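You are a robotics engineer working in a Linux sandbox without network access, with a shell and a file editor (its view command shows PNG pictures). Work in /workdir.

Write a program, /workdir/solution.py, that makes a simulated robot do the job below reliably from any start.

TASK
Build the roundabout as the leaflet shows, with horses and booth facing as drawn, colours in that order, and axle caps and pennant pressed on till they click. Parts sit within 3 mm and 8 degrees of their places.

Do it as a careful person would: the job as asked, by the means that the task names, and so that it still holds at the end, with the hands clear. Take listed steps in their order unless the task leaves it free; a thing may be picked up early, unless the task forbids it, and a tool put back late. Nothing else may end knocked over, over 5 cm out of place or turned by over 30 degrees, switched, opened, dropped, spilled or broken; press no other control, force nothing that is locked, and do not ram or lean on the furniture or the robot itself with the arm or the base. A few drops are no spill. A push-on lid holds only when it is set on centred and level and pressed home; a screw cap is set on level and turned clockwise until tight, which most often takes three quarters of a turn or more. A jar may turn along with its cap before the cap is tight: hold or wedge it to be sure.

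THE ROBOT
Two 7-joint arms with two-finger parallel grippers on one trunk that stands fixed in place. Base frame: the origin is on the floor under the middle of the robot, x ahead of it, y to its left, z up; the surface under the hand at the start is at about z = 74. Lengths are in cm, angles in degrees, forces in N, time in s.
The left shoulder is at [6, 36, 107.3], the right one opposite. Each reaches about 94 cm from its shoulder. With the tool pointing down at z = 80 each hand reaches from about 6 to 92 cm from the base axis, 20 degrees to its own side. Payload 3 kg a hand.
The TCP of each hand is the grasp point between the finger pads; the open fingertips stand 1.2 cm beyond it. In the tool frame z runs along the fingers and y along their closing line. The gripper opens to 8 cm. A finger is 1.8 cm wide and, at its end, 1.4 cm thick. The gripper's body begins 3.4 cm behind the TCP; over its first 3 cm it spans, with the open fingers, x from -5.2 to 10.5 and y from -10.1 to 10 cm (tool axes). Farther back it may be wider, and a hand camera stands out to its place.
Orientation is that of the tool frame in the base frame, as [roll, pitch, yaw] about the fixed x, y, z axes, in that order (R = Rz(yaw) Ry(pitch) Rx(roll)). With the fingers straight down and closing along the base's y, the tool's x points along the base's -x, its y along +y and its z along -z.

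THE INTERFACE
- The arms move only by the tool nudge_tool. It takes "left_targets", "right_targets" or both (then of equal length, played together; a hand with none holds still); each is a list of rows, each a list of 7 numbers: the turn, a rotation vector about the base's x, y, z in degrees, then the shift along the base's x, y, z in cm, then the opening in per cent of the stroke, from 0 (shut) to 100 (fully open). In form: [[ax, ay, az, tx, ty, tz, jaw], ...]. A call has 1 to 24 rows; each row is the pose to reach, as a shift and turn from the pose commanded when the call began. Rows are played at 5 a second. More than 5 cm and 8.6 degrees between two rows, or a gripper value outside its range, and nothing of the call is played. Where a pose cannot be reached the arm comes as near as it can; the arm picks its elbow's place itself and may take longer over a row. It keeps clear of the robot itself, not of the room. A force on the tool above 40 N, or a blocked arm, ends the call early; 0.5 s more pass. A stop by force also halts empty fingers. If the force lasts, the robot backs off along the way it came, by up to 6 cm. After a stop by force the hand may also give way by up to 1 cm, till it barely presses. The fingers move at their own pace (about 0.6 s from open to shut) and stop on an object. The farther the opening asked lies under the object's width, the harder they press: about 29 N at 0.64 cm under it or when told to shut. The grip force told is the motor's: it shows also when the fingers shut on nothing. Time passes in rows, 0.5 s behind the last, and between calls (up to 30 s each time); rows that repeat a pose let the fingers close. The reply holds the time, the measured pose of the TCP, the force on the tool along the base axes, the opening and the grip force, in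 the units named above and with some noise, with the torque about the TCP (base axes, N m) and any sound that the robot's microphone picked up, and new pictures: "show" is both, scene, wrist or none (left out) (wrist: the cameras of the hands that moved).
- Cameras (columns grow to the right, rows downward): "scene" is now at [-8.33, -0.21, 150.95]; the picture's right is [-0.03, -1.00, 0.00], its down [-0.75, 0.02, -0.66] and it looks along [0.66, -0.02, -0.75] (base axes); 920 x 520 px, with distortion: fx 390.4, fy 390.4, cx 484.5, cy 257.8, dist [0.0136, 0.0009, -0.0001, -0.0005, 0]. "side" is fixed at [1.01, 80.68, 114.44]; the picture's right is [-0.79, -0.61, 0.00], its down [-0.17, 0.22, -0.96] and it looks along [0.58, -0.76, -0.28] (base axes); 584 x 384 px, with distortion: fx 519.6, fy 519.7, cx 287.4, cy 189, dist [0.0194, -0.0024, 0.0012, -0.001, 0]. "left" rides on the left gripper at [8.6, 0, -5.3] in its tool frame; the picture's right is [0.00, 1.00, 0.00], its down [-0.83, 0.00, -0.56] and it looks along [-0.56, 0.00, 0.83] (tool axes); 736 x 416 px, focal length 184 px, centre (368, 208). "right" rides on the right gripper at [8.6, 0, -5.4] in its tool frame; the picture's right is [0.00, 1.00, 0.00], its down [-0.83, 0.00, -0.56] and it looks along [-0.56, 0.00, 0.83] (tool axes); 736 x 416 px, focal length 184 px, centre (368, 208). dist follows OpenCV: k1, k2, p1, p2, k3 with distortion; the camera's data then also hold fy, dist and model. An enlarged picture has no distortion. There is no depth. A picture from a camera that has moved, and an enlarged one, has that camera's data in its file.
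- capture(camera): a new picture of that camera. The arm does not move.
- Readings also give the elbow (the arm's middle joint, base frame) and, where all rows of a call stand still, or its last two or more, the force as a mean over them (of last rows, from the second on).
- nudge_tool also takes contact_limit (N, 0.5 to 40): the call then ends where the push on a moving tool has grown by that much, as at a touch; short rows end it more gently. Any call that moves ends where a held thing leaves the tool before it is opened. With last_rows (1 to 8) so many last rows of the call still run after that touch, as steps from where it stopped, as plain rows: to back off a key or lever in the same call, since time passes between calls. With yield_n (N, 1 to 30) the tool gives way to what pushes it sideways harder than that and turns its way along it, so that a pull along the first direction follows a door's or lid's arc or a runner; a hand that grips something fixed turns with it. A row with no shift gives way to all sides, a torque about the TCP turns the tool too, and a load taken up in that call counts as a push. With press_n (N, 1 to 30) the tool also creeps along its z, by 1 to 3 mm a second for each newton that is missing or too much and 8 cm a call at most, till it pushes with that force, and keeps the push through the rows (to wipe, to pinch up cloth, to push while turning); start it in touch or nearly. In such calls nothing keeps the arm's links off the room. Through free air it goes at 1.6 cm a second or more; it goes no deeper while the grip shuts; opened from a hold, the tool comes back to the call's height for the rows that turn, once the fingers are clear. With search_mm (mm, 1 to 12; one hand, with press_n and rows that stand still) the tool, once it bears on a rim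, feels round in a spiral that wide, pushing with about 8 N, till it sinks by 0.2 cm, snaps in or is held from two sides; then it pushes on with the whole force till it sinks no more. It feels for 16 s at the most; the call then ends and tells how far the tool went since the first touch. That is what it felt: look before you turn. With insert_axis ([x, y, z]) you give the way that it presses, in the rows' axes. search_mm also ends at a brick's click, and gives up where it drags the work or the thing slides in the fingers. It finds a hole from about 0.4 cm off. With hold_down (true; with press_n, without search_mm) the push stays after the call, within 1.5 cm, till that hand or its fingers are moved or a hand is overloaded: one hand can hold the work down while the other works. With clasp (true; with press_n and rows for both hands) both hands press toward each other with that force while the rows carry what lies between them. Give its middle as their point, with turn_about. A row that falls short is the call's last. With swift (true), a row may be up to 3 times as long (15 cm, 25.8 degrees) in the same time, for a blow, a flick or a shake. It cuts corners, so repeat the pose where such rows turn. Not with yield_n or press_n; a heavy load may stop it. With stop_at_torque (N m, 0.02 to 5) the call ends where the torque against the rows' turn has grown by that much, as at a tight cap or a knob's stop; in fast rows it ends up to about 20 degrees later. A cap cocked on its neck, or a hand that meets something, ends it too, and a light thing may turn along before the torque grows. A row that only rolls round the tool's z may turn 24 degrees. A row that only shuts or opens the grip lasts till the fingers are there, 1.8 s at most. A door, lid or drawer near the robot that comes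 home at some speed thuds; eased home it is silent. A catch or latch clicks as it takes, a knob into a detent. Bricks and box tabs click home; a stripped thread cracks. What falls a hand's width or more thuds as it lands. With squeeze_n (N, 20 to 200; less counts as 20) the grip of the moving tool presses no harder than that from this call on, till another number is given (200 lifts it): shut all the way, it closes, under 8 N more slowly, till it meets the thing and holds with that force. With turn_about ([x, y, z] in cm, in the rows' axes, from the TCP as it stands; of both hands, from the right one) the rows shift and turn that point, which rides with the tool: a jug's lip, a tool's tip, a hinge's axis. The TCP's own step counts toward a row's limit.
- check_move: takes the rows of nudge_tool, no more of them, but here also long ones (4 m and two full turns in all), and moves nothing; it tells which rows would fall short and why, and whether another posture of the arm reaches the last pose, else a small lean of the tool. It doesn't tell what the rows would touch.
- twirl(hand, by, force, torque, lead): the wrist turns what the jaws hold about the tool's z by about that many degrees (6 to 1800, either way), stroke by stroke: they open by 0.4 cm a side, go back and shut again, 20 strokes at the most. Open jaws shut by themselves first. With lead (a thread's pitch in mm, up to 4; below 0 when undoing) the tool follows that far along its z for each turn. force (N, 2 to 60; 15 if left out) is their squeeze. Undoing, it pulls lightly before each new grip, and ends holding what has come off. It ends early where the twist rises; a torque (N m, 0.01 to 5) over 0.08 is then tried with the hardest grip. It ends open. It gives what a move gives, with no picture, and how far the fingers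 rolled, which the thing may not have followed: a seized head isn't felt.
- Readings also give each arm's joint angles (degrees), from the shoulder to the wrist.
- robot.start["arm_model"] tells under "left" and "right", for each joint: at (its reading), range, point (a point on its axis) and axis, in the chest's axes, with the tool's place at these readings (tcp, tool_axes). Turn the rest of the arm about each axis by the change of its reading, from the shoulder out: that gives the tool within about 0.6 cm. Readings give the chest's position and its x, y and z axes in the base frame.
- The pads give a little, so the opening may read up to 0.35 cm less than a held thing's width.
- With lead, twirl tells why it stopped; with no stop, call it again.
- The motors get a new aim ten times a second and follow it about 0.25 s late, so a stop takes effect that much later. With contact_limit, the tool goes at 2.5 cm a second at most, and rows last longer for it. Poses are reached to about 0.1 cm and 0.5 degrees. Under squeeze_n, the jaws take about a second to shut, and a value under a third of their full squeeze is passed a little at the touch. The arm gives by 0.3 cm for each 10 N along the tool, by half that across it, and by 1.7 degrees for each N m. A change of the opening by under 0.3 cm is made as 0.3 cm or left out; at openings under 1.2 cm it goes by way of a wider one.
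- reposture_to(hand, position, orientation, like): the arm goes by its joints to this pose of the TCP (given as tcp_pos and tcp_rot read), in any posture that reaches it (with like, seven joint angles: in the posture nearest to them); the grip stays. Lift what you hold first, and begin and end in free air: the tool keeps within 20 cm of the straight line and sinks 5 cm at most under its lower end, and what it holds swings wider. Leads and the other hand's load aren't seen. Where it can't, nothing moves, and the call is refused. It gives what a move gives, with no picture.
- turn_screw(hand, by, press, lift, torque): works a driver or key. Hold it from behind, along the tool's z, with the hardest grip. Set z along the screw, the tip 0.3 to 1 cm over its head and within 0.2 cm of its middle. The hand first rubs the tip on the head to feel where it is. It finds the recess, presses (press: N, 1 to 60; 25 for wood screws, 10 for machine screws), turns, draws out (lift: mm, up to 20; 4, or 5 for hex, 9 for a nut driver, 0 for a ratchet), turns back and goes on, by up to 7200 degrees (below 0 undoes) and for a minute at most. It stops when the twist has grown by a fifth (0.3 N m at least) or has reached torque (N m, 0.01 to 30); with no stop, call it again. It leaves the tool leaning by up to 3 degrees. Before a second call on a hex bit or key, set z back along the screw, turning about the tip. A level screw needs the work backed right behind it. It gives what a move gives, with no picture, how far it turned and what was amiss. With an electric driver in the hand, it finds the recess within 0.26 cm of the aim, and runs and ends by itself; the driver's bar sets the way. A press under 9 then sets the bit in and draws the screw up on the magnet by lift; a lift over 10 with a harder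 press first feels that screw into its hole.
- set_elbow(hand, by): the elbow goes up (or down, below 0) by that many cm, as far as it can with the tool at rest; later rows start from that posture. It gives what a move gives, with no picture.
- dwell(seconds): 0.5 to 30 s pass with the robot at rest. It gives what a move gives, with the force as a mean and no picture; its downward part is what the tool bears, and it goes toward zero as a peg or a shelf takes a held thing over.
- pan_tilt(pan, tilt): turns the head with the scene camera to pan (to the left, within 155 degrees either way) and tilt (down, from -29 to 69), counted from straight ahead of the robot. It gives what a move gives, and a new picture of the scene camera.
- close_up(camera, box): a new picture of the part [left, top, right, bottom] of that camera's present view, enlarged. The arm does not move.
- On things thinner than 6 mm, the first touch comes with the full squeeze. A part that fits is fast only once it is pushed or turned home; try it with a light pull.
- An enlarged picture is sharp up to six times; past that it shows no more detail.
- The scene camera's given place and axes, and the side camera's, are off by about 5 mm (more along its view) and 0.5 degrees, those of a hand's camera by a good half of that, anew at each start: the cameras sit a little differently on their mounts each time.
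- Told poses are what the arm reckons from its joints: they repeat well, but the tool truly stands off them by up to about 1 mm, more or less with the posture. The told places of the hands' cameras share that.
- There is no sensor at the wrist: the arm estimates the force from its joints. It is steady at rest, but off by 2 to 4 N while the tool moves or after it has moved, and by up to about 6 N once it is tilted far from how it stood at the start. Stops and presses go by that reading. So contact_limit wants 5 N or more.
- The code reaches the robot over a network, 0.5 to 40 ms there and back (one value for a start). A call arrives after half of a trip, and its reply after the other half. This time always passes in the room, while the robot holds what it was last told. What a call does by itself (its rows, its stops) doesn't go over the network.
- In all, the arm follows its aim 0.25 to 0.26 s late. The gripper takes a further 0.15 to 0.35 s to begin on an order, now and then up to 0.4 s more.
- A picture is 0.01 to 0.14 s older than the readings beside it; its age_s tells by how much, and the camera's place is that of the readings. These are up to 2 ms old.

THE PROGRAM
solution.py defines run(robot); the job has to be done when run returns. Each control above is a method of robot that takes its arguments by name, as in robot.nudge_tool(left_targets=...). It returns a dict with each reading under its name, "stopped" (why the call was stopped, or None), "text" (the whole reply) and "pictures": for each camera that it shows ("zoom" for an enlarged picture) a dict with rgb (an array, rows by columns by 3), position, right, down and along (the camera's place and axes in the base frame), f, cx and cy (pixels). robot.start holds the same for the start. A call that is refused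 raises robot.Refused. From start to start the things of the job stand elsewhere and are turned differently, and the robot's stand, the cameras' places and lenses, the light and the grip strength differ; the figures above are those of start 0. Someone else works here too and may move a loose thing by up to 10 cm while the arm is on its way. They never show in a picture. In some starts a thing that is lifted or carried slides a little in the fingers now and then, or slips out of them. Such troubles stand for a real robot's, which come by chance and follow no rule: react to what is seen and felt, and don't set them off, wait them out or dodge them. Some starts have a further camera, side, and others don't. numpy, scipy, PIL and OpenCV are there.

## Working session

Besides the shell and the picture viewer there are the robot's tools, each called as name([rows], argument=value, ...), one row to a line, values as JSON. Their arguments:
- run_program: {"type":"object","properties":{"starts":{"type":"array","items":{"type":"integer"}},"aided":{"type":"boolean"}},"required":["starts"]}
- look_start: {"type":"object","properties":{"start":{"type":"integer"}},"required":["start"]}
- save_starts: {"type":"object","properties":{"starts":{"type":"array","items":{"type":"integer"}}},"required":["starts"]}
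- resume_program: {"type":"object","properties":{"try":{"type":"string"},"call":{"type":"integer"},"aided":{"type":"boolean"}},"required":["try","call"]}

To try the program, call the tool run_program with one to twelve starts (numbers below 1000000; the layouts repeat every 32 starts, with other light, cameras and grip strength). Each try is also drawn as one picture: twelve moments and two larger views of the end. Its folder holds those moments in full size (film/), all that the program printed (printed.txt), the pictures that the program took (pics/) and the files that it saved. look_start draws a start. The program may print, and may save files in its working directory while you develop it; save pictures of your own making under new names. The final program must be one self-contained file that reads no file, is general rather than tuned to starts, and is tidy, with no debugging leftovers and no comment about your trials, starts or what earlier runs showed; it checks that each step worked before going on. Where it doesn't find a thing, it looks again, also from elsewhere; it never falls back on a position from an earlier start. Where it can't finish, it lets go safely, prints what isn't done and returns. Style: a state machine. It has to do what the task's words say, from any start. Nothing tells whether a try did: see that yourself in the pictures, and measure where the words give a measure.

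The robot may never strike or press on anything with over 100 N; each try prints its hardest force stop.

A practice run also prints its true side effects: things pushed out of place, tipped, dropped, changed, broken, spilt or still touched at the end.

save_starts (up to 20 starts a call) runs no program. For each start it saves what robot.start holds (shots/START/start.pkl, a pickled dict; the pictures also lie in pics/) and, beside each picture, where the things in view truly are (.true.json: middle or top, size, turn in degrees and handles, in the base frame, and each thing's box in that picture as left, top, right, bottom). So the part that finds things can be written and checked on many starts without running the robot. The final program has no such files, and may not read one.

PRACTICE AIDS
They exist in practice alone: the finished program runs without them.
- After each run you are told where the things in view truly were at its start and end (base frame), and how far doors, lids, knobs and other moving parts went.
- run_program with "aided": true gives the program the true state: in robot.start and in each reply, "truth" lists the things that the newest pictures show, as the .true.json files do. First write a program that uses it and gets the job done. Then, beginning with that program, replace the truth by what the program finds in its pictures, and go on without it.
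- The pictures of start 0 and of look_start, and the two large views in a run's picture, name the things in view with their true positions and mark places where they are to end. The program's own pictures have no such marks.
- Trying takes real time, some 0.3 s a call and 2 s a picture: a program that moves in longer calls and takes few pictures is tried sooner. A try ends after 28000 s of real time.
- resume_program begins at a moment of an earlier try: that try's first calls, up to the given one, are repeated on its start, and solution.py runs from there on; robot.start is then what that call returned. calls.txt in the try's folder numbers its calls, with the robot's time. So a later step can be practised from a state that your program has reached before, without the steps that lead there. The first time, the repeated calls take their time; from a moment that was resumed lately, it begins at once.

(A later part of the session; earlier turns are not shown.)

View /workdir/dev/s1.png

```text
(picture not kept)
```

```bash
cd /workdir/dev; cat src/e_find.py
```

```text
# ---------------------------------------------------------------------------------------------
# Finding parts
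# ---------------------------------------------------------------------------------------------

SEARCH_SCALE, SCORE_SCALE = 13.0, 24.0  # pixels to the centimetre at which a part is sought and scored
SURE, LIKELY, CLEAR_LEAD = 0.75, 0.55, 0.04
UPRIGHT_SPREAD = (0.3, 0.3, 0.03, 0.0, 0.0, 8.0)
LYING_SPREAD = (0.3, 0.3, 0.05, 4.0, 4.0, 8.0)
PROPPED_SPREAD = (0.6, 0.6, 0.6, 12.0, 12.0, 12.0)
FIRM_SPREAD = (0.025, 0.05, 0.025, 0.5, 0.5, 0.7)
SLID_SPREAD = (0.15, 0.05, 0.15, 1.0, 6.0, 4.0)


@dataclass(eq=False)
class Thing:
    kind: Kind
    pose: np.ndarray
    score: float = 1.0
    faced: bool = False     # whether a close view has told its front from its back
    propped: bool = False   # whether it has fallen on other things, and may be in any attitude
    awkward: bool = False   # whether no plain grip has been found for it where it lies

    @property
    def middle(self):
        return carry(self.pose, self.kind.mesh.middle)

    @property
    def foot(self):
        """The height of its lowest point."""
        return carry(self.pose, self.kind.mesh.vertices)[:, 2].min()

    @property
    def aloft(self):
        return self.foot > TABLE_HEIGHT + PLATE_HEIGHT / 2

    @property
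    def item(self):
        return self.kind.mesh, self.pose


def likeness(mesh, where, view):
    """How well the picture bears out a mesh at a pose, from 0 to 1."""
    small = view.reduced(SCORE_SCALE / view.scale(carry(where, mesh.middle)))
    return 0.65 * support(mesh, where, small, 3.0) + 0.35 * colour_match(mesh, where, small)


def settle(kind, guesses, view, reach):
    """The part that fits the picture best within a reach (cm) of one of the guessed poses."""
    small = view.reduced(SEARCH_SCALE / view.scale(carry(guesses[0], kind.mesh.middle)))
    found = sorted((search(kind.mesh, guess, small, reach) for guess in guesses), key=lambda hit: -hit[0])
    things = []
    for score, where in found[:3]:
        if score > 0.85 * found[0][0]:
            spread = np.array(UPRIGHT_SPREAD if tilt(where) < 5 else LYING_SPREAD)
            where = refine(kind.mesh, where, small, spread, 0.25, 3.0)
            if small is not view:
                where = refine(kind.mesh, where, view, spread * (1, 1, 0.3, 1, 1, 1), 0.06)
            things.append(Thing(kind, where, likeness(kind.mesh, where, view)))
    return max(things, key=lambda thing: thing.score, default=Thing(kind, guesses[0], 0.0))


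def resting(kind, rest, spot, level):
    """The poses that look different for a part in one of its rests, with its middle over a spot."""
    period = kind.period if tilt(rest) % 179 < 5 else 360
    rest = shift(*spot[:2] - carry(rest, kind.mesh.middle)[:2], level) @ rest
    return [spun(rest, spin, spot) for spin in np.arange(0, period or 1, 20 if kind.mesh.radius < 3 else period / 8)]


@functools.cache
def attitudes(kind):
    """Poses about the middle of a part's colour that give all its looks, within some degrees."""
    corners = kind.mesh.triangles[kind.mesh.colours == kind.colour].reshape(-1, 3)
    centred = shift(*-(corners.min(0) + corners.max(0)) / 2)
    spins = np.arange(0, kind.period, min(30, kind.period / 3)) if kind.period else [0]
    leans = np.arange(0, max(90, *map(tilt, kind.rests)) + 29, 30)
    return [turn(Z, bearing) @ turn(Y, lean) @ turn(Z, spin) @ centred for lean in leans for spin in spins
            for bearing in np.linspace(0, 360, max(round(14 * np.sin(np.radians(lean))), 1), endpoint=False)]


def prop(kind, view, pixel, known, guesses=()):
    """The part that fits the picture best in any attitude, at rest on the known items somewhere
    along a pixel's line of sight. Such a fit is easier to find, so it scores a little less."""
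    mesh, guesses = kind.mesh, list(guesses)
    floor = np.maximum(cv2.morphologyEx(relief(known, 0.1, 0), cv2.MORPH_OPEN, disc(0.5 / CELL)), TABLE_HEIGHT)
    spots = view.on_level(pixel, TABLE_HEIGHT + np.arange(MAST_HEIGHT + 2, -1, -0.2)[:, None])
    for attitude in attitudes(kind):
        points = carry(attitude, mesh.points(0.5)) + spots[:, None]
        sunk = (floor[cells(points)] > points[..., 2]).mean(1) > 0.02
        guesses += [shift(*spot) @ attitude for spot in spots[1:][sunk[1:] > sunk[:-1]]]
    rough, fine = (view.reduced(width / mesh.radius / view.scale(spots[-20])) for width in (30, 70))
    things = []
    for _, where in sorted((search(mesh, guess, rough, 1.0) for guess in guesses), key=lambda hit: -hit[0])[:16]:
        for picture, error in ((rough, 0.15), (fine, 0.08), (view, 0.02)):
            where = refine(mesh, where, picture, PROPPED_SPREAD, error * mesh.radius, 3.0 + 3 * (picture is view))
        things.append(Thing(kind, where, likeness(mesh, where, view) - 2 * CLEAR_LEAD, propped=True))
    return max(things, key=lambda thing: thing.score)


def flagged(thing, view):
    """The thing; a standing pennant whose flag is far off the teal in a view is turned to cover it."""
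    if thing.kind is not PENNANT or tilt(thing.pose) > 20:
        return thing
    pole = np.maximum(*(silhouette(view, [(PENNANT.mesh, thing.pose @ turn(Z, spin))], GOLD) for spin in (0, 180)))
    teal = (np.float32(view.colours[TEAL]) - 0.4) * (1 - pole) / view.scale(thing.middle) ** 2

    def merit(spin):
        flag = silhouette(view, [(PENNANT.mesh, thing.pose @ turn(Z, spin))], TEAL)
        return teal[flag > 0].sum() - abs(spin) / 5000

    best = max(range(-180, 180, 5), key=merit)
    return replace(thing, pose=thing.pose @ turn(Z, best if abs(best) > 25 else 0), faced=True)


def fronted(booth, believed, view):
    """A booth, turned by whether the wall that a view shows has the window and the sign. Where the
    view shows neither its front nor its back well, it faces as it was believed to."""
    ways = sorted((booth.pose, booth.pose @ turn(Z, 180)), key=lambda way: distance(way, believed.pose))
    squareness = [-unit(carry(inverse(way), view.camera[:3, 3]) - BOOTH_FRONT.middle)[1] for way in ways]
    toward, small = np.argmax(squareness), view.reduced(SCORE_SCALE / view.scale(booth.middle))
    found, visible = edge_lengths(BOOTH_FRONT, ways[toward], small, 3.0)
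    if squareness[toward] < 0.3 or visible < 2 * small.scale(booth.middle):
        return replace(booth, pose=ways[0], faced=believed.faced and distance(ways[0], believed.pose) < 4)
    return replace(booth, pose=ways[toward if found > 0.42 * visible else 1 - toward], faced=True)


def relocate(thing, view, reach):
    """The thing as a closer view shows it, within a reach (cm) of where it was believed to be.
    Where it fits poorly as it was believed to lie, its other rests are tried."""
    kind = thing.kind

    def best(*angles):
        return settle(kind, [spun(thing.pose, angle, thing.middle) for angle in angles], view, reach)

    if kind.period != 360 and tilt(thing.pose) % 160 < 20:
        seen = replace(best(0), faced=True)
    else:
        kept, flipped = best(0, -20, 20), best(180, 160, 200)
        lead = kept.score - flipped.score
        seen = replace(flipped if lead < -CLEAR_LEAD else kept, faced=thing.faced or abs(lead) > CLEAR_LEAD)
    if seen.score > SURE:
        return seen
    other = settle(kind, [guess for rest in kind.rests for guess in resting(kind, rest, thing.middle, thing.foot)],
                   view, reach + 0.7)
    return other if other.score > max(seen.score + 2 * CLEAR_LEAD, LIKELY + 0.1) else seen


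def refit(thing, view):
    """A held thing as a view shows it. The fingers centre it, but it can slide and turn between them."""
    mesh, back = thing.kind.mesh, inverse(view.tool)
    local = copy.copy(view)
    local.camera = back @ view.camera

    def best(guesses, spread, error):
        poses = [view.tool @ refine(mesh, guess, local, spread, error) for guess in guesses]
        return max((replace(thing, pose=where, score=likeness(mesh, where, view)) for where in poses),
                   key=lambda fit: fit.score)

    def variants(fit, slides, swings, spins):
        held = back @ fit.pose
        return ([shift(*slide) @ turn(Y, swing) @ held for slide in slides for swing in swings]
                + [held @ turn(Z, spin) for spin in spins])

    firm = best(variants(thing, np.outer((0, -0.06, 0.06), Y), [0], []), FIRM_SPREAD, 0.08)
    moved = length(firm.middle - thing.middle) > 0.1
    if firm.score > max(SURE, thing.score - 0.06) and not moved:
        return firm
    slid = best(variants(thing, np.outer((0, 0.3, 0.7), back[:3, :3] @ -Z), (0, -10, 10, -22, 22), (-20, -10, 10, 20)),
                SLID_SPREAD, 0.25)
    slid = best(variants(slid, np.outer((0, -0.25, 0.25), unit(local.camera[:3, 3])), (0, -4, 4), (-8, 8)),
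                SLID_SPREAD, 0.1)
    return slid if slid.score > firm.score + (0.01 if moved else 0.07) else firm


def track(items, screens, view, spread):
    """The small motion of the first of some items, which move as one, that fits them to a view,
    and how well the clearest of them then fits."""
    origin, back = items[0][1], inverse(view.camera)
    tracks = [(item[0], view.behind([other for other in items + screens if other is not item]),
               lambda step, local=inverse(origin) @ item[1]: back @ nudged(origin, step) @ local) for item in items]
    reaches = np.geomspace(np.clip(0.35 * view.scale(origin[:3, 3]), 4, 40), 2, 6)
    step = align(tracks, spread, reaches, spacing=8.0)
    return step, max(support(mesh, view.camera @ place(step), own) for mesh, own, place in tracks)


def blobs(view, colour, ignored=False):
    """The middles and sizes (pixels) of the patches of a colour; of grey, the dark spots."""
    if colour == GREY:
        light = view.shades[..., 1]
        mask = (cv2.morphologyEx(light, cv2.MORPH_BLACKHAT, np.ones((15, 15))) > 0.25)
        mask &= view.colours[GREY] > 0.4
    else:
        mask = view.colours[colour] > 0.5
        mask = cv2.morphologyEx(mask.astype(np.uint8), cv2.MORPH_CLOSE, np.ones((3, 3)))
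    _, _, stats, middles = cv2.connectedComponentsWithStats(np.uint8(mask > ignored))
    return [(middle, area) for middle, area in zip(middles[1:], stats[1:, cv2.CC_STAT_AREA]) if area >= 8]


def silhouette(view, items, colour=None):
    """The pixels that meshes at their poses cover, or those to which they give a colour."""
    mask, back = np.zeros(view.rgb.shape[:2], np.uint8), inverse(view.camera)
    for mesh, where in sorted(items, key=lambda item: item[1][2, 3]):
        a, b, c = local = carry(back @ where, mesh.triangles).transpose(1, 0, 2)
        shown = (local[..., 2] > 0.5).all(0) & ((np.cross(b - a, c - a) * a).sum(1) < 0)
        for corners, own in zip(view.pixels(local).transpose(1, 0, 2)[shown], mesh.colours[shown]):
            cv2.fillConvexPoly(mask, np.round(corners).astype(np.int32), int(colour in (None, own)))
    return mask


def guesses_at(kind, rests, view, pixel, area, least):
    """The poses on the table that would give such a patch of the part's colour, of whose width at
    least a given share shows."""
    spots = [view.on_level(pixel, TABLE_HEIGHT + carry(rest, kind.mesh.middle)[2]) for rest in rests]
    return [guess for rest, spot in zip(rests, spots) for guess in resting(kind, rest, spot, TABLE_HEIGHT)
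            if least * kind.patch_size[0] <= np.sqrt(area) / view.scale(spot) <= kind.patch_size[1]]


def detect(view, wanted, known):
    """The parts of the wanted kinds (a list, with repeats) that a view shows besides the known items.

    The patches of each colour are tried, where many parts are wanted at first only for standing
    ones. What is left of them is tried again, also for half hidden parts, and last for parts that
    the known items prop up."""
    tried, done, few = [], set(), len(wanted) < 5
    view, covered = view.behind(known), silhouette(view, known)
    free, occupied = cv2.erode(np.uint8(bare_table(view)), disc(1)) | covered, relief(known, 0.1, 0) > 0

    def plausible(thing):
        points = carry(thing.pose, thing.kind.mesh.points(0.5))
        return (view.shows(view.project(points)).all() and occupied[cells(points)].mean() < 0.2
                and stands_free(thing.kind, thing.pose, view, free))

    for lying, least in ((few, 1.0), (few, 1.0), (True, 0.7)):
        sure, doubtful = certainties(tried, wanted, view, known)
        taken = cv2.dilate(covered | silhouette(view, [thing.item for thing in sure]), disc(1))
        for kind in doubtful:
            for pixel, area in blobs(view, kind.colour, taken):
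                rests = kind.rests if lying or kind is PENNANT else kind.rests[:1]
                guesses = guesses_at(kind, rests, view, pixel, area, least)
                trial = (kind, len(guesses), *pixel)
                if guesses and trial not in done and stands_free(kind, guesses[0], view, free):
                    done.add(trial)
                    tried += filter(plausible, [settle(kind, guesses, view, 0.7 + 0.25 * kind.mesh.radius)])
    for kind in certainties(tried, wanted, view, known)[1] if few else ():
        props = [prop(kind, view, pixel, known) for pixel in odd_patches(kind, view, known)[:3]]
        tried += [thing for thing in props if thing.score > LIKELY + CLEAR_LEAD]
    return best_of(tried, wanted, view, known)


def certainties(things, wanted, view, known):
    """The things that are surely what they seem, and the wanted kinds that they leave open."""
    sure = [thing for thing in best_of(things, wanted, view, known) if thing.score > SURE]
    return sure, list(collections.Counter(wanted) - collections.Counter(thing.kind for thing in sure))


def odd_patches(kind, view, known):
    """The middles of the patches of a part's colour on or next to the known items that these
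    don't account for, the largest first."""
    gaps = cv2.distanceTransform(1 - silhouette(view, known), cv2.DIST_L2, 3)
    patches = blobs(view, kind.colour, cv2.dilate(silhouette(view, known, kind.colour), disc(2)))
    middles = []
    for pixel, area in sorted(patches, key=lambda patch: -patch[1]):
        scale = view.scale(view.on_level(pixel, TABLE_HEIGHT + 4))
        if (0.7 * kind.patch_size[0] < np.sqrt(area) / scale < 1.2 * kind.patch_size[1]
                and gaps[int(pixel[1]), int(pixel[0])] < kind.mesh.radius * scale):
            middles.append(pixel)
    return middles


def stands_free(kind, where, view, free):
    """Whether there is some free ground around a part, unlike one on a leaflet or another kit."""
    middle = carry(where, kind.mesh.middle)
    ring = [(x, y, TABLE_HEIGHT) for x, y in circle(kind.mesh.radius + 1.0, middle[:2], 36)]
    return sample(free, view.project([ring])).mean() > 0.3


def best_of(things, wanted, view, known):
    """The likeliest things that don't displace or hide each other, no more than are wanted."""
    chosen = []
    for thing in sorted(things, key=lambda thing: -thing.score):
        room = wanted.count(thing.kind) > sum(other.kind is thing.kind for other in chosen)
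        if (thing.score > LIKELY and room and not any(overlap(thing, other) for other in chosen)
                and exposure(thing, view, known * (not thing.propped) + [other.item for other in chosen]) > 0.4):
            chosen.append(thing)
    return chosen


def overlap(one, other):
    radii = sorted(thing.kind.mesh.radius for thing in (one, other))
    return length((one.middle - other.middle)[:2]) < 0.7 * radii[1]


def exposure(thing, view, screens):
    """The share of a thing that some meshes at their poses leave to be seen."""
    local = inverse(view.camera) @ thing.pose
    seen, whole = (len(surface(thing.kind.mesh, local, view.behind(items))[0]) for items in (screens, []))
    return seen / max(whole, 1)


def find_base(view):
    """The base's pose from the largest purple patch in a picture, and how well it fits."""
    patches = blobs(view, PURPLE)
    if not patches:
        return None, 0.0
    level = TABLE_HEIGHT + PLATE_HEIGHT
    middle = view.on_level(max(patches, key=lambda patch: patch[1])[0], level)
    guesses = [shift(*middle) @ turn(Z, yaw) @ shift(*-BASE.middle[:2]) for yaw in range(0, 360, 5)]
    small = view.reduced(0.6 * SEARCH_SCALE / view.scale(middle))
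    where = max((search(BASE, guess, small, 1.5) for guess in guesses), key=lambda hit: hit[0])[1]
    return fit_base([where, where @ shift(*BASE.middle[:2]) @ turn(Z, 180) @ shift(*-BASE.middle[:2])], view, 1.0)


def fit_base(guesses, view, reach):
    """The base's pose in the frame that the view's camera is believed in, and how well it fits.

    A fit can catch on the wrong row of the plate's holes, so the rows next to it are tried too."""
    small = view.reduced(SEARCH_SCALE / view.scale(guesses[0][:3, 3]))

    def best(starts):
        poses = [refine(BASE, where, small, (0.3, 0.3, 0.4, 0.7, 0.7, 2.0), 0.3) for where in starts]
        poses = [refine(BASE, where, view, (0.3, 0.3, 0.3, 0.5, 0.5, 1.0), 0.1) for where in poses]
        return max(((where, support(BASE, where, view)) for where in poses), key=lambda fit: fit[1])

    hits = [sorted((search(BASE, raised(guess, rise), small, reach) for rise in np.linspace(-1.2, 1.2, 7)),
                   key=lambda hit: -hit[0]) for guess in guesses]
    where, score = best([where for some in hits for _, where in some[:2]])
    if score > 0.85:
        return where, score
    return best([where @ shift(HOLE_PITCH * x, HOLE_PITCH * y) for x in (-1, 0, 1) for y in (-1, 0, 1)])


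def calibrate(views, base):
    """From a hand camera's pictures of the base: the step that corrects the camera's mount, and
    the base's pose as that arm reckons it. The arm may also be off a little in each picture."""
    fits = [fit_base([base], view, 2.5) for view in views]
    views, seen = ([entry for entry, (_, score) in zip(entries, fits) if score > SURE]
                   for entries in (views, [where for where, _ in fits]))
    if len(views) < 3:
        return None
    spread = np.concatenate([[0.4] * 3, [0.5] * 3, (1, 1, 0.1, 0.05, 0.05, 2), [0.02] * 3 * len(views)])

    def placer(index):
        return lambda values: inverse(shift(*values[12 + 3 * index:][:3]) @ views[index].camera
                                      @ nudged(np.eye(4), values[:6])) @ nudged(base, values[6:12])

    def misses(values):
        return np.concatenate([values / spread] + [
            difference(placer(index)(values), inverse(view.camera) @ where) / np.repeat((0.005, 0.05), 3)
            for index, (view, where) in enumerate(zip(views, seen))])

    values = least_squares(misses, np.zeros(len(spread))).x
    values = align([(BASE, view, placer(index)) for index, view in enumerate(views)], spread, (3, 2, 2), values)
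    return values[:6], nudged(base, values[6:12])
```

```bash
cd /workdir/dev; cat dbg.py; cat src/x_dev.py; ls ../runs | tail -50 | tr '\n' ' '; grep -n -i "pennant" ../runs/043_start12/log.txt | cut -c1-220 | tail -20
```

```text
import pickle,glob,os,sys,time,json
from PIL import Image
np.set_printoptions(precision=3,suppress=True,linewidth=170)
def overlay(view,items,scale=1,gain=1.5,flip=True,crop=None):
    im=np.clip(view.rgb.astype(np.float32)*gain,0,255).astype(np.uint8)
    im=cv2.resize(im,None,fx=scale,fy=scale,interpolation=cv2.INTER_CUBIC)
    for mesh,T in items:
        l=contour(mesh,inverse(view.camera)@T,view,4/scale)
        for p in (l.pixels+.5)*scale-.5:
            x,y=int(round(p[0])),int(round(p[1]))
            im[y:y+1,x:x+1]=(0,255,0)
    if crop is not None:
        im=im[:,max(0,im.shape[1]//2-crop*scale//2):im.shape[1]//2+crop*scale//2]
    return np.ascontiguousarray(im[::-1,::-1] if flip else im)
def sheet(ims,cols,path):
    H=max(i.shape[0] for i in ims);W=max(i.shape[1] for i in ims)
    ims=[np.pad(i,((0,H-i.shape[0]),(0,W-i.shape[1]),(0,0))) for i in ims]
    while len(ims)%cols: ims.append(ims[0]*0)
    Image.fromarray(np.vstack([np.hstack(ims[i:i+cols]) for i in range(0,len(ims),cols)])).save(path)
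def label(im,t):
    cv2.putText(im,t,(4,14),0,.45,(255,255,0),1); return im
def loadv(path,mount=None,shade=None):
    p=pickle.load(open(path,'rb'))
    cam=p['camera'] if mount is None else p['tool']@mount
    v=View(p,cam,shade,p['tool']); v.pic=p
    if shade is None: v.table_hue=v.commonest_hue()
    return v
NAMES={'idler gear':IDLER,'red crank wheel':CRANK,'roundabout deck':DECK,'purple striped drum':PURPLE_DRUM,'red striped drum':RED_DRUM,'striped canopy':CANOPY,'thrust collar':COLLAR,'large gear':GEAR,'pay booth':BOOTH,'red horse':RED_HORSE,'teal horse':TEAL_HORSE,'yellow horse':YELLOW_HORSE,'axle cap':CAP}
ALL=[BOOTH,COLLAR,GEAR,IDLER,CRANK,CAP,CAP,DECK,RED_HORSE,RED_HORSE,TEAL_HORSE,TEAL_HORSE,YELLOW_HORSE,YELLOW_HORSE,PURPLE_DRUM,RED_DRUM,CANOPY,PENNANT]
def truth(s):
    out={}
    for f in glob.glob(f'/workdir/shots/{s%32}/**/*.true.json',recursive=True):
        d=json.load(open(f))
        for t in (d if isinstance(d,list) else d.get('things',d)): out[t['name'],tuple(t['centre'])]=t
    return list(out.values())
def loadk(run,n):
    p=pickle.load(open(glob.glob(f'/workdir/runs/{run}')[0]+f'/k{n:03d}.pkl','rb')); v=View(p,p['camera'],p['hue'],p['tool'])
    g=lambda n:(lambda o:o.mesh if isinstance(o,Kind) else o)(globals()[n])
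    v=v.behind([(g(n),w) for n,w in p['screens']]); v.pic=p; v.items=[(n,w) for n,w in p['screens']]
    if 'kind' in p: v.thing=Thing(next(k for k in ALL if k.name==p['kind']),p['guess'])
    return v
036_start77 037_start103 037_start106 037_start109 037_start119 037_start122 037_start124 037_start127 037_start98 038_start106 038_start119 038_start122 038_start124 039_start106 040_start103 040_start109 040_start125 040_start127 040_start138 040_start98 041_start122995 041_start231593 041_start398398 041_start446870 041_start464919 041_start535419 041_start559773 041_start725786 041_start797881 041_start920402 042_start535419 042_start725786 042_start920402 043_start12 043_start34 043_start49 043_start60 043_start725786 043_start920402 044_start180584 044_start246382 044_start261408 044_start557862 044_start856848 045_start109967 045_start395621 045_start474210 045_start51143 045_start716501 045_start904959 4:[35] rehearse->CHOOSE ['pennant'] (12.2s 381MB)
5:[35] choose->APPROACH pennant left table c12.7 w1.4 pick [48.75 -3.01 75.6 ] y-172 l-46 place [42.68 20.84 75.6 ] y-69 l31 (0.4s 381MB)
6:   #2 relocate pennant 0.87 moved [-0.   -0.1  -0.   -0.37 -0.67 -1.62] at [49.53 -3.   74.69] yaw -83.4 tilt 90.2 
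7:[42] approach->GRASP pennant left table c10.9 w1.4 pick [48.74 -3.09 75.59] y-174 l-46 place [42.68 20.84 75.6 ] y-69 l31 (0.9s 381MB)
9:   #3 refit pennant 0.87 moved [ 0.02 -0.02 -0.    0.02  0.12 -0.21] at [49.52 -3.   76.64] yaw -83.6 tilt 90.2 
10:   #4 refit pennant 0.81 moved [ 0.01  0.    0.   -0.07 -0.07  0.  ] at [42.9  20.17 76.15] yaw 0.6 tilt 13.0 
12:   #5 relocate pennant 0.91 moved [  0.19  -0.02  -0.     0.     0.   -12.86] at [43.16 20.19 74.  ] yaw -12.2 tilt 0.0 
200:[549] choose->APPROACH pennant left seat c1.3 w1.4 pick [43.16 20.19 75.35] y18 l0 place [64.67  7.97 89.6 ] y-60 l0 (0.4s 381MB)
201:   #109 relocate pennant 0.86 moved [-0.06 -0.04 -0.    0.    0.   -2.8 ] at [43.1  20.15 74.  ] yaw -15.0 tilt 0.0 
202:[556] approach->GRASP pennant left seat c-0.7 w1.4 pick [43.1  20.15 75.35] y15 l0 place [64.67  7.97 89.6 ] y-60 l0 (1.1s 381MB)
204:   #110 refit pennant 0.85 moved [ 0.    0.   -0.01  0.03  0.06 -0.03] at [43.09 20.18 75.93] yaw -14.9 tilt 0.2 
205:   #111 refit pennant 0.86 moved [ 0.01  0.01 -0.01  0.1  -0.17 -0.03] at [64.7   8.01 89.5 ] yaw -89.9 tilt 0.2 
210:   #113 relocate pennant 0.77 moved [ 0.03 -0.12  0.    0.    0.    0.  ] at [64.74  7.93 88.25] yaw -90.1 tilt 0.0 cat: src/x_dev.py: No such file or directory
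```

```bash
cd /workdir/dev; cat build.sh; cat x_dev.py; ls ../runs/043_start12 | head -5; for r in 037 038 040 042 043; do echo $r $(grep -h "pennant" ../runs/$r*/log.txt | grep -c "#") $(ls ../runs/$r*/k*.pkl 2>/dev/null | wc -l); done; grep -n "flagged" src/*.py
```

```text
#!/bin/bash
# usage: build.sh [extra files...]
cd /workdir/dev; cat src/[a-x]_*.py "$@" > ../solution.py


# ---- development only ----
import pickle,time,traceback,resource
np.set_printoptions(precision=2,suppress=True,linewidth=200)
_log=open('log.txt','w'); _n=[0]; _calls=[0]; _job=[None]
def LOG(*a): print(*a,file=_log,flush=True)
def _ov(view,items,name,text=''):
    im=np.clip(view.rgb.astype(np.float32)*1.3,0,255).astype(np.uint8)
    for mesh,T in items:
        for p in contour(mesh,inverse(view.camera)@T,view,5).pixels:
            x,y=int(round(p[0])),int(round(p[1])); im[y:y+1,x:x+1]=(0,255,0)
    im=np.ascontiguousarray(im[::-1,::-1]) if view.tool is not None else im
    _n[0]+=1; cv2.putText(im,f'{_n[0]} {name} {text}',(4,16),0,.55,(255,255,0),2)
    cv2.imwrite(f'v{_n[0]:03d}_{name}.jpg',im[...,::-1],[1,90]); return _n[0]
def _keep(view,name,**k):
    names={id(v):n for n,v in globals().items() if isinstance(v,Mesh)}; names.update({id(v.mesh):n for n,v in globals().items() if isinstance(v,Kind)})
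    pickle.dump(dict(rgb=view.rgb,f=view.focal,cx=view.centre[0]+.5,cy=view.centre[1]+.5,camera=view.camera,tool=view.tool,hue=view.table_hue,screens=[(names[id(m)],view.camera@w) for m,w in view.screens],**k),open(name+'.pkl','wb'))
def _wrapfit(name):
    f=globals()[name]
    def g(thing,view,*a,**k):
        r=f(thing,view,*a,**k); n=_ov(view,[r.item],name,f'{thing.kind.name} {r.score:.2f}'); _keep(view,f'k{n:03d}',kind=thing.kind.name,guess=thing.pose,found=r.pose)
        LOG(f'   #{n} {name} {thing.kind.name} {r.score:.2f} moved',difference(thing.pose,r.pose),'at',r.pose[:3,3],f'yaw {heading(r.pose[:,0]):.1f} tilt {tilt(r.pose):.1f}','' if r.faced or name=='refit' else 'UNFACED'); return r
    globals()[name]=g
for _f in('relocate','refit'): _wrapfit(_f)
_prop=prop
def prop(kind,view,pixel,known,guesses=()):
    t=time.process_time(); r=_prop(kind,view,pixel,known,guesses); n=''
    if len(guesses): n=_ov(view,[r.item],'prop',f'{kind.name} {r.score:.2f}'); _keep(view,f'k{n:03d}',kind=kind.name,guess=guesses[0],found=r.pose)
    LOG(f'   #{n} prop {kind.name} {r.score:.2f} middle',r.middle,f'tilt {tilt(r.pose):.0f} ({time.process_time()-t:.0f}s)'); return r
_detect=detect
def detect(view,wanted,known):
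    r=_detect(view,wanted,known); n=_ov(view,[t.item for t in r],'detect'); _keep(view.behind(known),f'k{n:03d}',wanted=[k.name for k in wanted])
    LOG(f'   #{n} detect {len(r)}/{len(wanted)}',[(t.kind.name,round(float(t.score),2),t.middle[:2].round(1).tolist(),round(tilt(t.pose)),*['propped']*t.propped) for t in r if t.score<.75 or len(wanted)<9]); return r
_track=track
def track(items,screens,view,spread):
    step,sc=_track(items,screens,view,spread); o=items[0][1]; M=nudged(o,step)@inverse(o); v=view.behind(screens+[(m,M@w) for m,w in items])
    n=_ov(v,[(m,M@w) for m,w in items],'seat'); _keep(view.behind(screens),f'k{n:03d}',guess=o,found=M@o)
    LOG(f'   #{n} seat',step,f'{sc:.2f}'); return step,sc
def _wrapstate(name):
    f=getattr(Job,name)
    def g(self):
        _job[0]=self; t=time.process_time(); r=f(self); p=self.plan; x=''
        if p and name in('choose','approach') and r in(State.APPROACH,State.GRASP): x=f'{p.thing.kind.name} {p.arm.side} {"seat" if p.seated else "table"} c{p.cost:.1f} w{p.width}{" SKEW%d"%p.skew if p.skew else ""} pick {p.pick[:3,3]} y{wrapped(hand_yaw(p.pick)):.0f} l{lean_of(p.pick):.0f} place {p.place[:3,3]} y{wrapped(hand_yaw(p.place)):.0f} l{lean_of(p.place):.0f}'
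        if name in('carry','release','check') and r in(State.LOWER,State.CHECK,State.CHOOSE): return r
        if p and name in('grasp','lower','press'): x=f'open {p.arm.opening} F {p.arm.force} off {difference(p.place,p.arm.tool)[:3] if name!="grasp" else ""}'
        if name=='calibrate': x=[(a.mount[:3,3],a.offset[:3,3]) for a in self.arms]
        if name=='rehearse': x=[t.kind.name for t in self.errands]
        LOG(f'[{_calls[0]}] {name}->{r.name}',x,f'({time.process_time()-t:.1f}s {resource.getrusage(resource.RUSAGE_SELF).ru_maxrss//1024}MB)'); return r
    setattr(Job,name,g)
for _s in State:
    if _s is not State.DONE: _wrapstate(_s.name.lower())
NAMES={'idler gear':IDLER,'red crank wheel':CRANK,'roundabout deck':DECK,'purple striped drum':PURPLE_DRUM,'red striped drum':RED_DRUM,'striped canopy':CANOPY,'thrust collar':COLLAR,'large gear':GEAR,'pay booth':BOOTH,'red horse':RED_HORSE,'teal horse':TEAL_HORSE,'yellow horse':YELLOW_HORSE,'axle cap':CAP}
class _Spy:
    def __init__(s,r): s.r=r; s.start=r.start; s.Refused=r.Refused; s.keys=set(r.start); s.wall=99; s.said=set()
    def __getattr__(s,n):
        def f(**k):
            _calls[0]+=1
            try: r=getattr(s.r,n)(**k)
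            except s.Refused as e: LOG(f'   call {_calls[0]} {n} REFUSED',e,k.get('hand'),np.round(k.get('position',0))); raise
            if n=='check_move' and 'every row' not in r['text']: LOG('   check:',r['text'][:150])
            if n!='check_move':
                new={a:b for a,b in r.items() if a not in s.keys and a not in('pictures','truth','text','stopped') and not any(w in a for w in('joints allow','mean force','stopped in','stops so far'))}
                if r['stopped'] or new and n in('nudge_tool','reposture_to'): LOG(f'   call {_calls[0]}:',(r['stopped'] or '')[:70],new,[(r[a+'_tcp_pos'],r[a+'_force']) for a in('left','right') if a+'_targets' in k])
            j=_job[0]
            if j and j.site and 'right_elbow' in r:
                w=MAP_CORNER[1]+CELL*np.argmax(j.site.clutter[400]<200); s.wall=min(s.wall,r['right_elbow'][1]-w)
            if 'truth' in r and j and j.site:
                for t in r['truth']:
                    c=np.array(t['centre']); k=NAMES.get(t['name'])
                    if k and j.site.loose and not any(o.kind is k and length((o.middle-c)[:2])<1.0 or (j.held is o and o.kind is k) for o in [*j.site.loose,*j.site.fitted.values()]) and (t['name'],*c.round()) not in s.said:
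                        s.said.add((t['name'],*c.round())); LOG(f'   TRUTH call {_calls[0]}: {t["name"]} at',c,'unknown')
            return r
        return f
def run(robot):
    spy=_Spy(robot)
    try: Job(spy).run()
    except Exception: LOG(traceback.format_exc()); raise
    finally: LOG('elbow-wall',spy.wall,'cpu',time.process_time())
calls.txt
film
film.png
k001.pkl
k002.pkl
037 5 8
038 40 497
040 61 717
042 37 388
043 65 714
src/e_find.py:101:def flagged(thing, view):
src/j_job.py:177:            seen = flagged(relocate(thing, view, 1.0), view)
```

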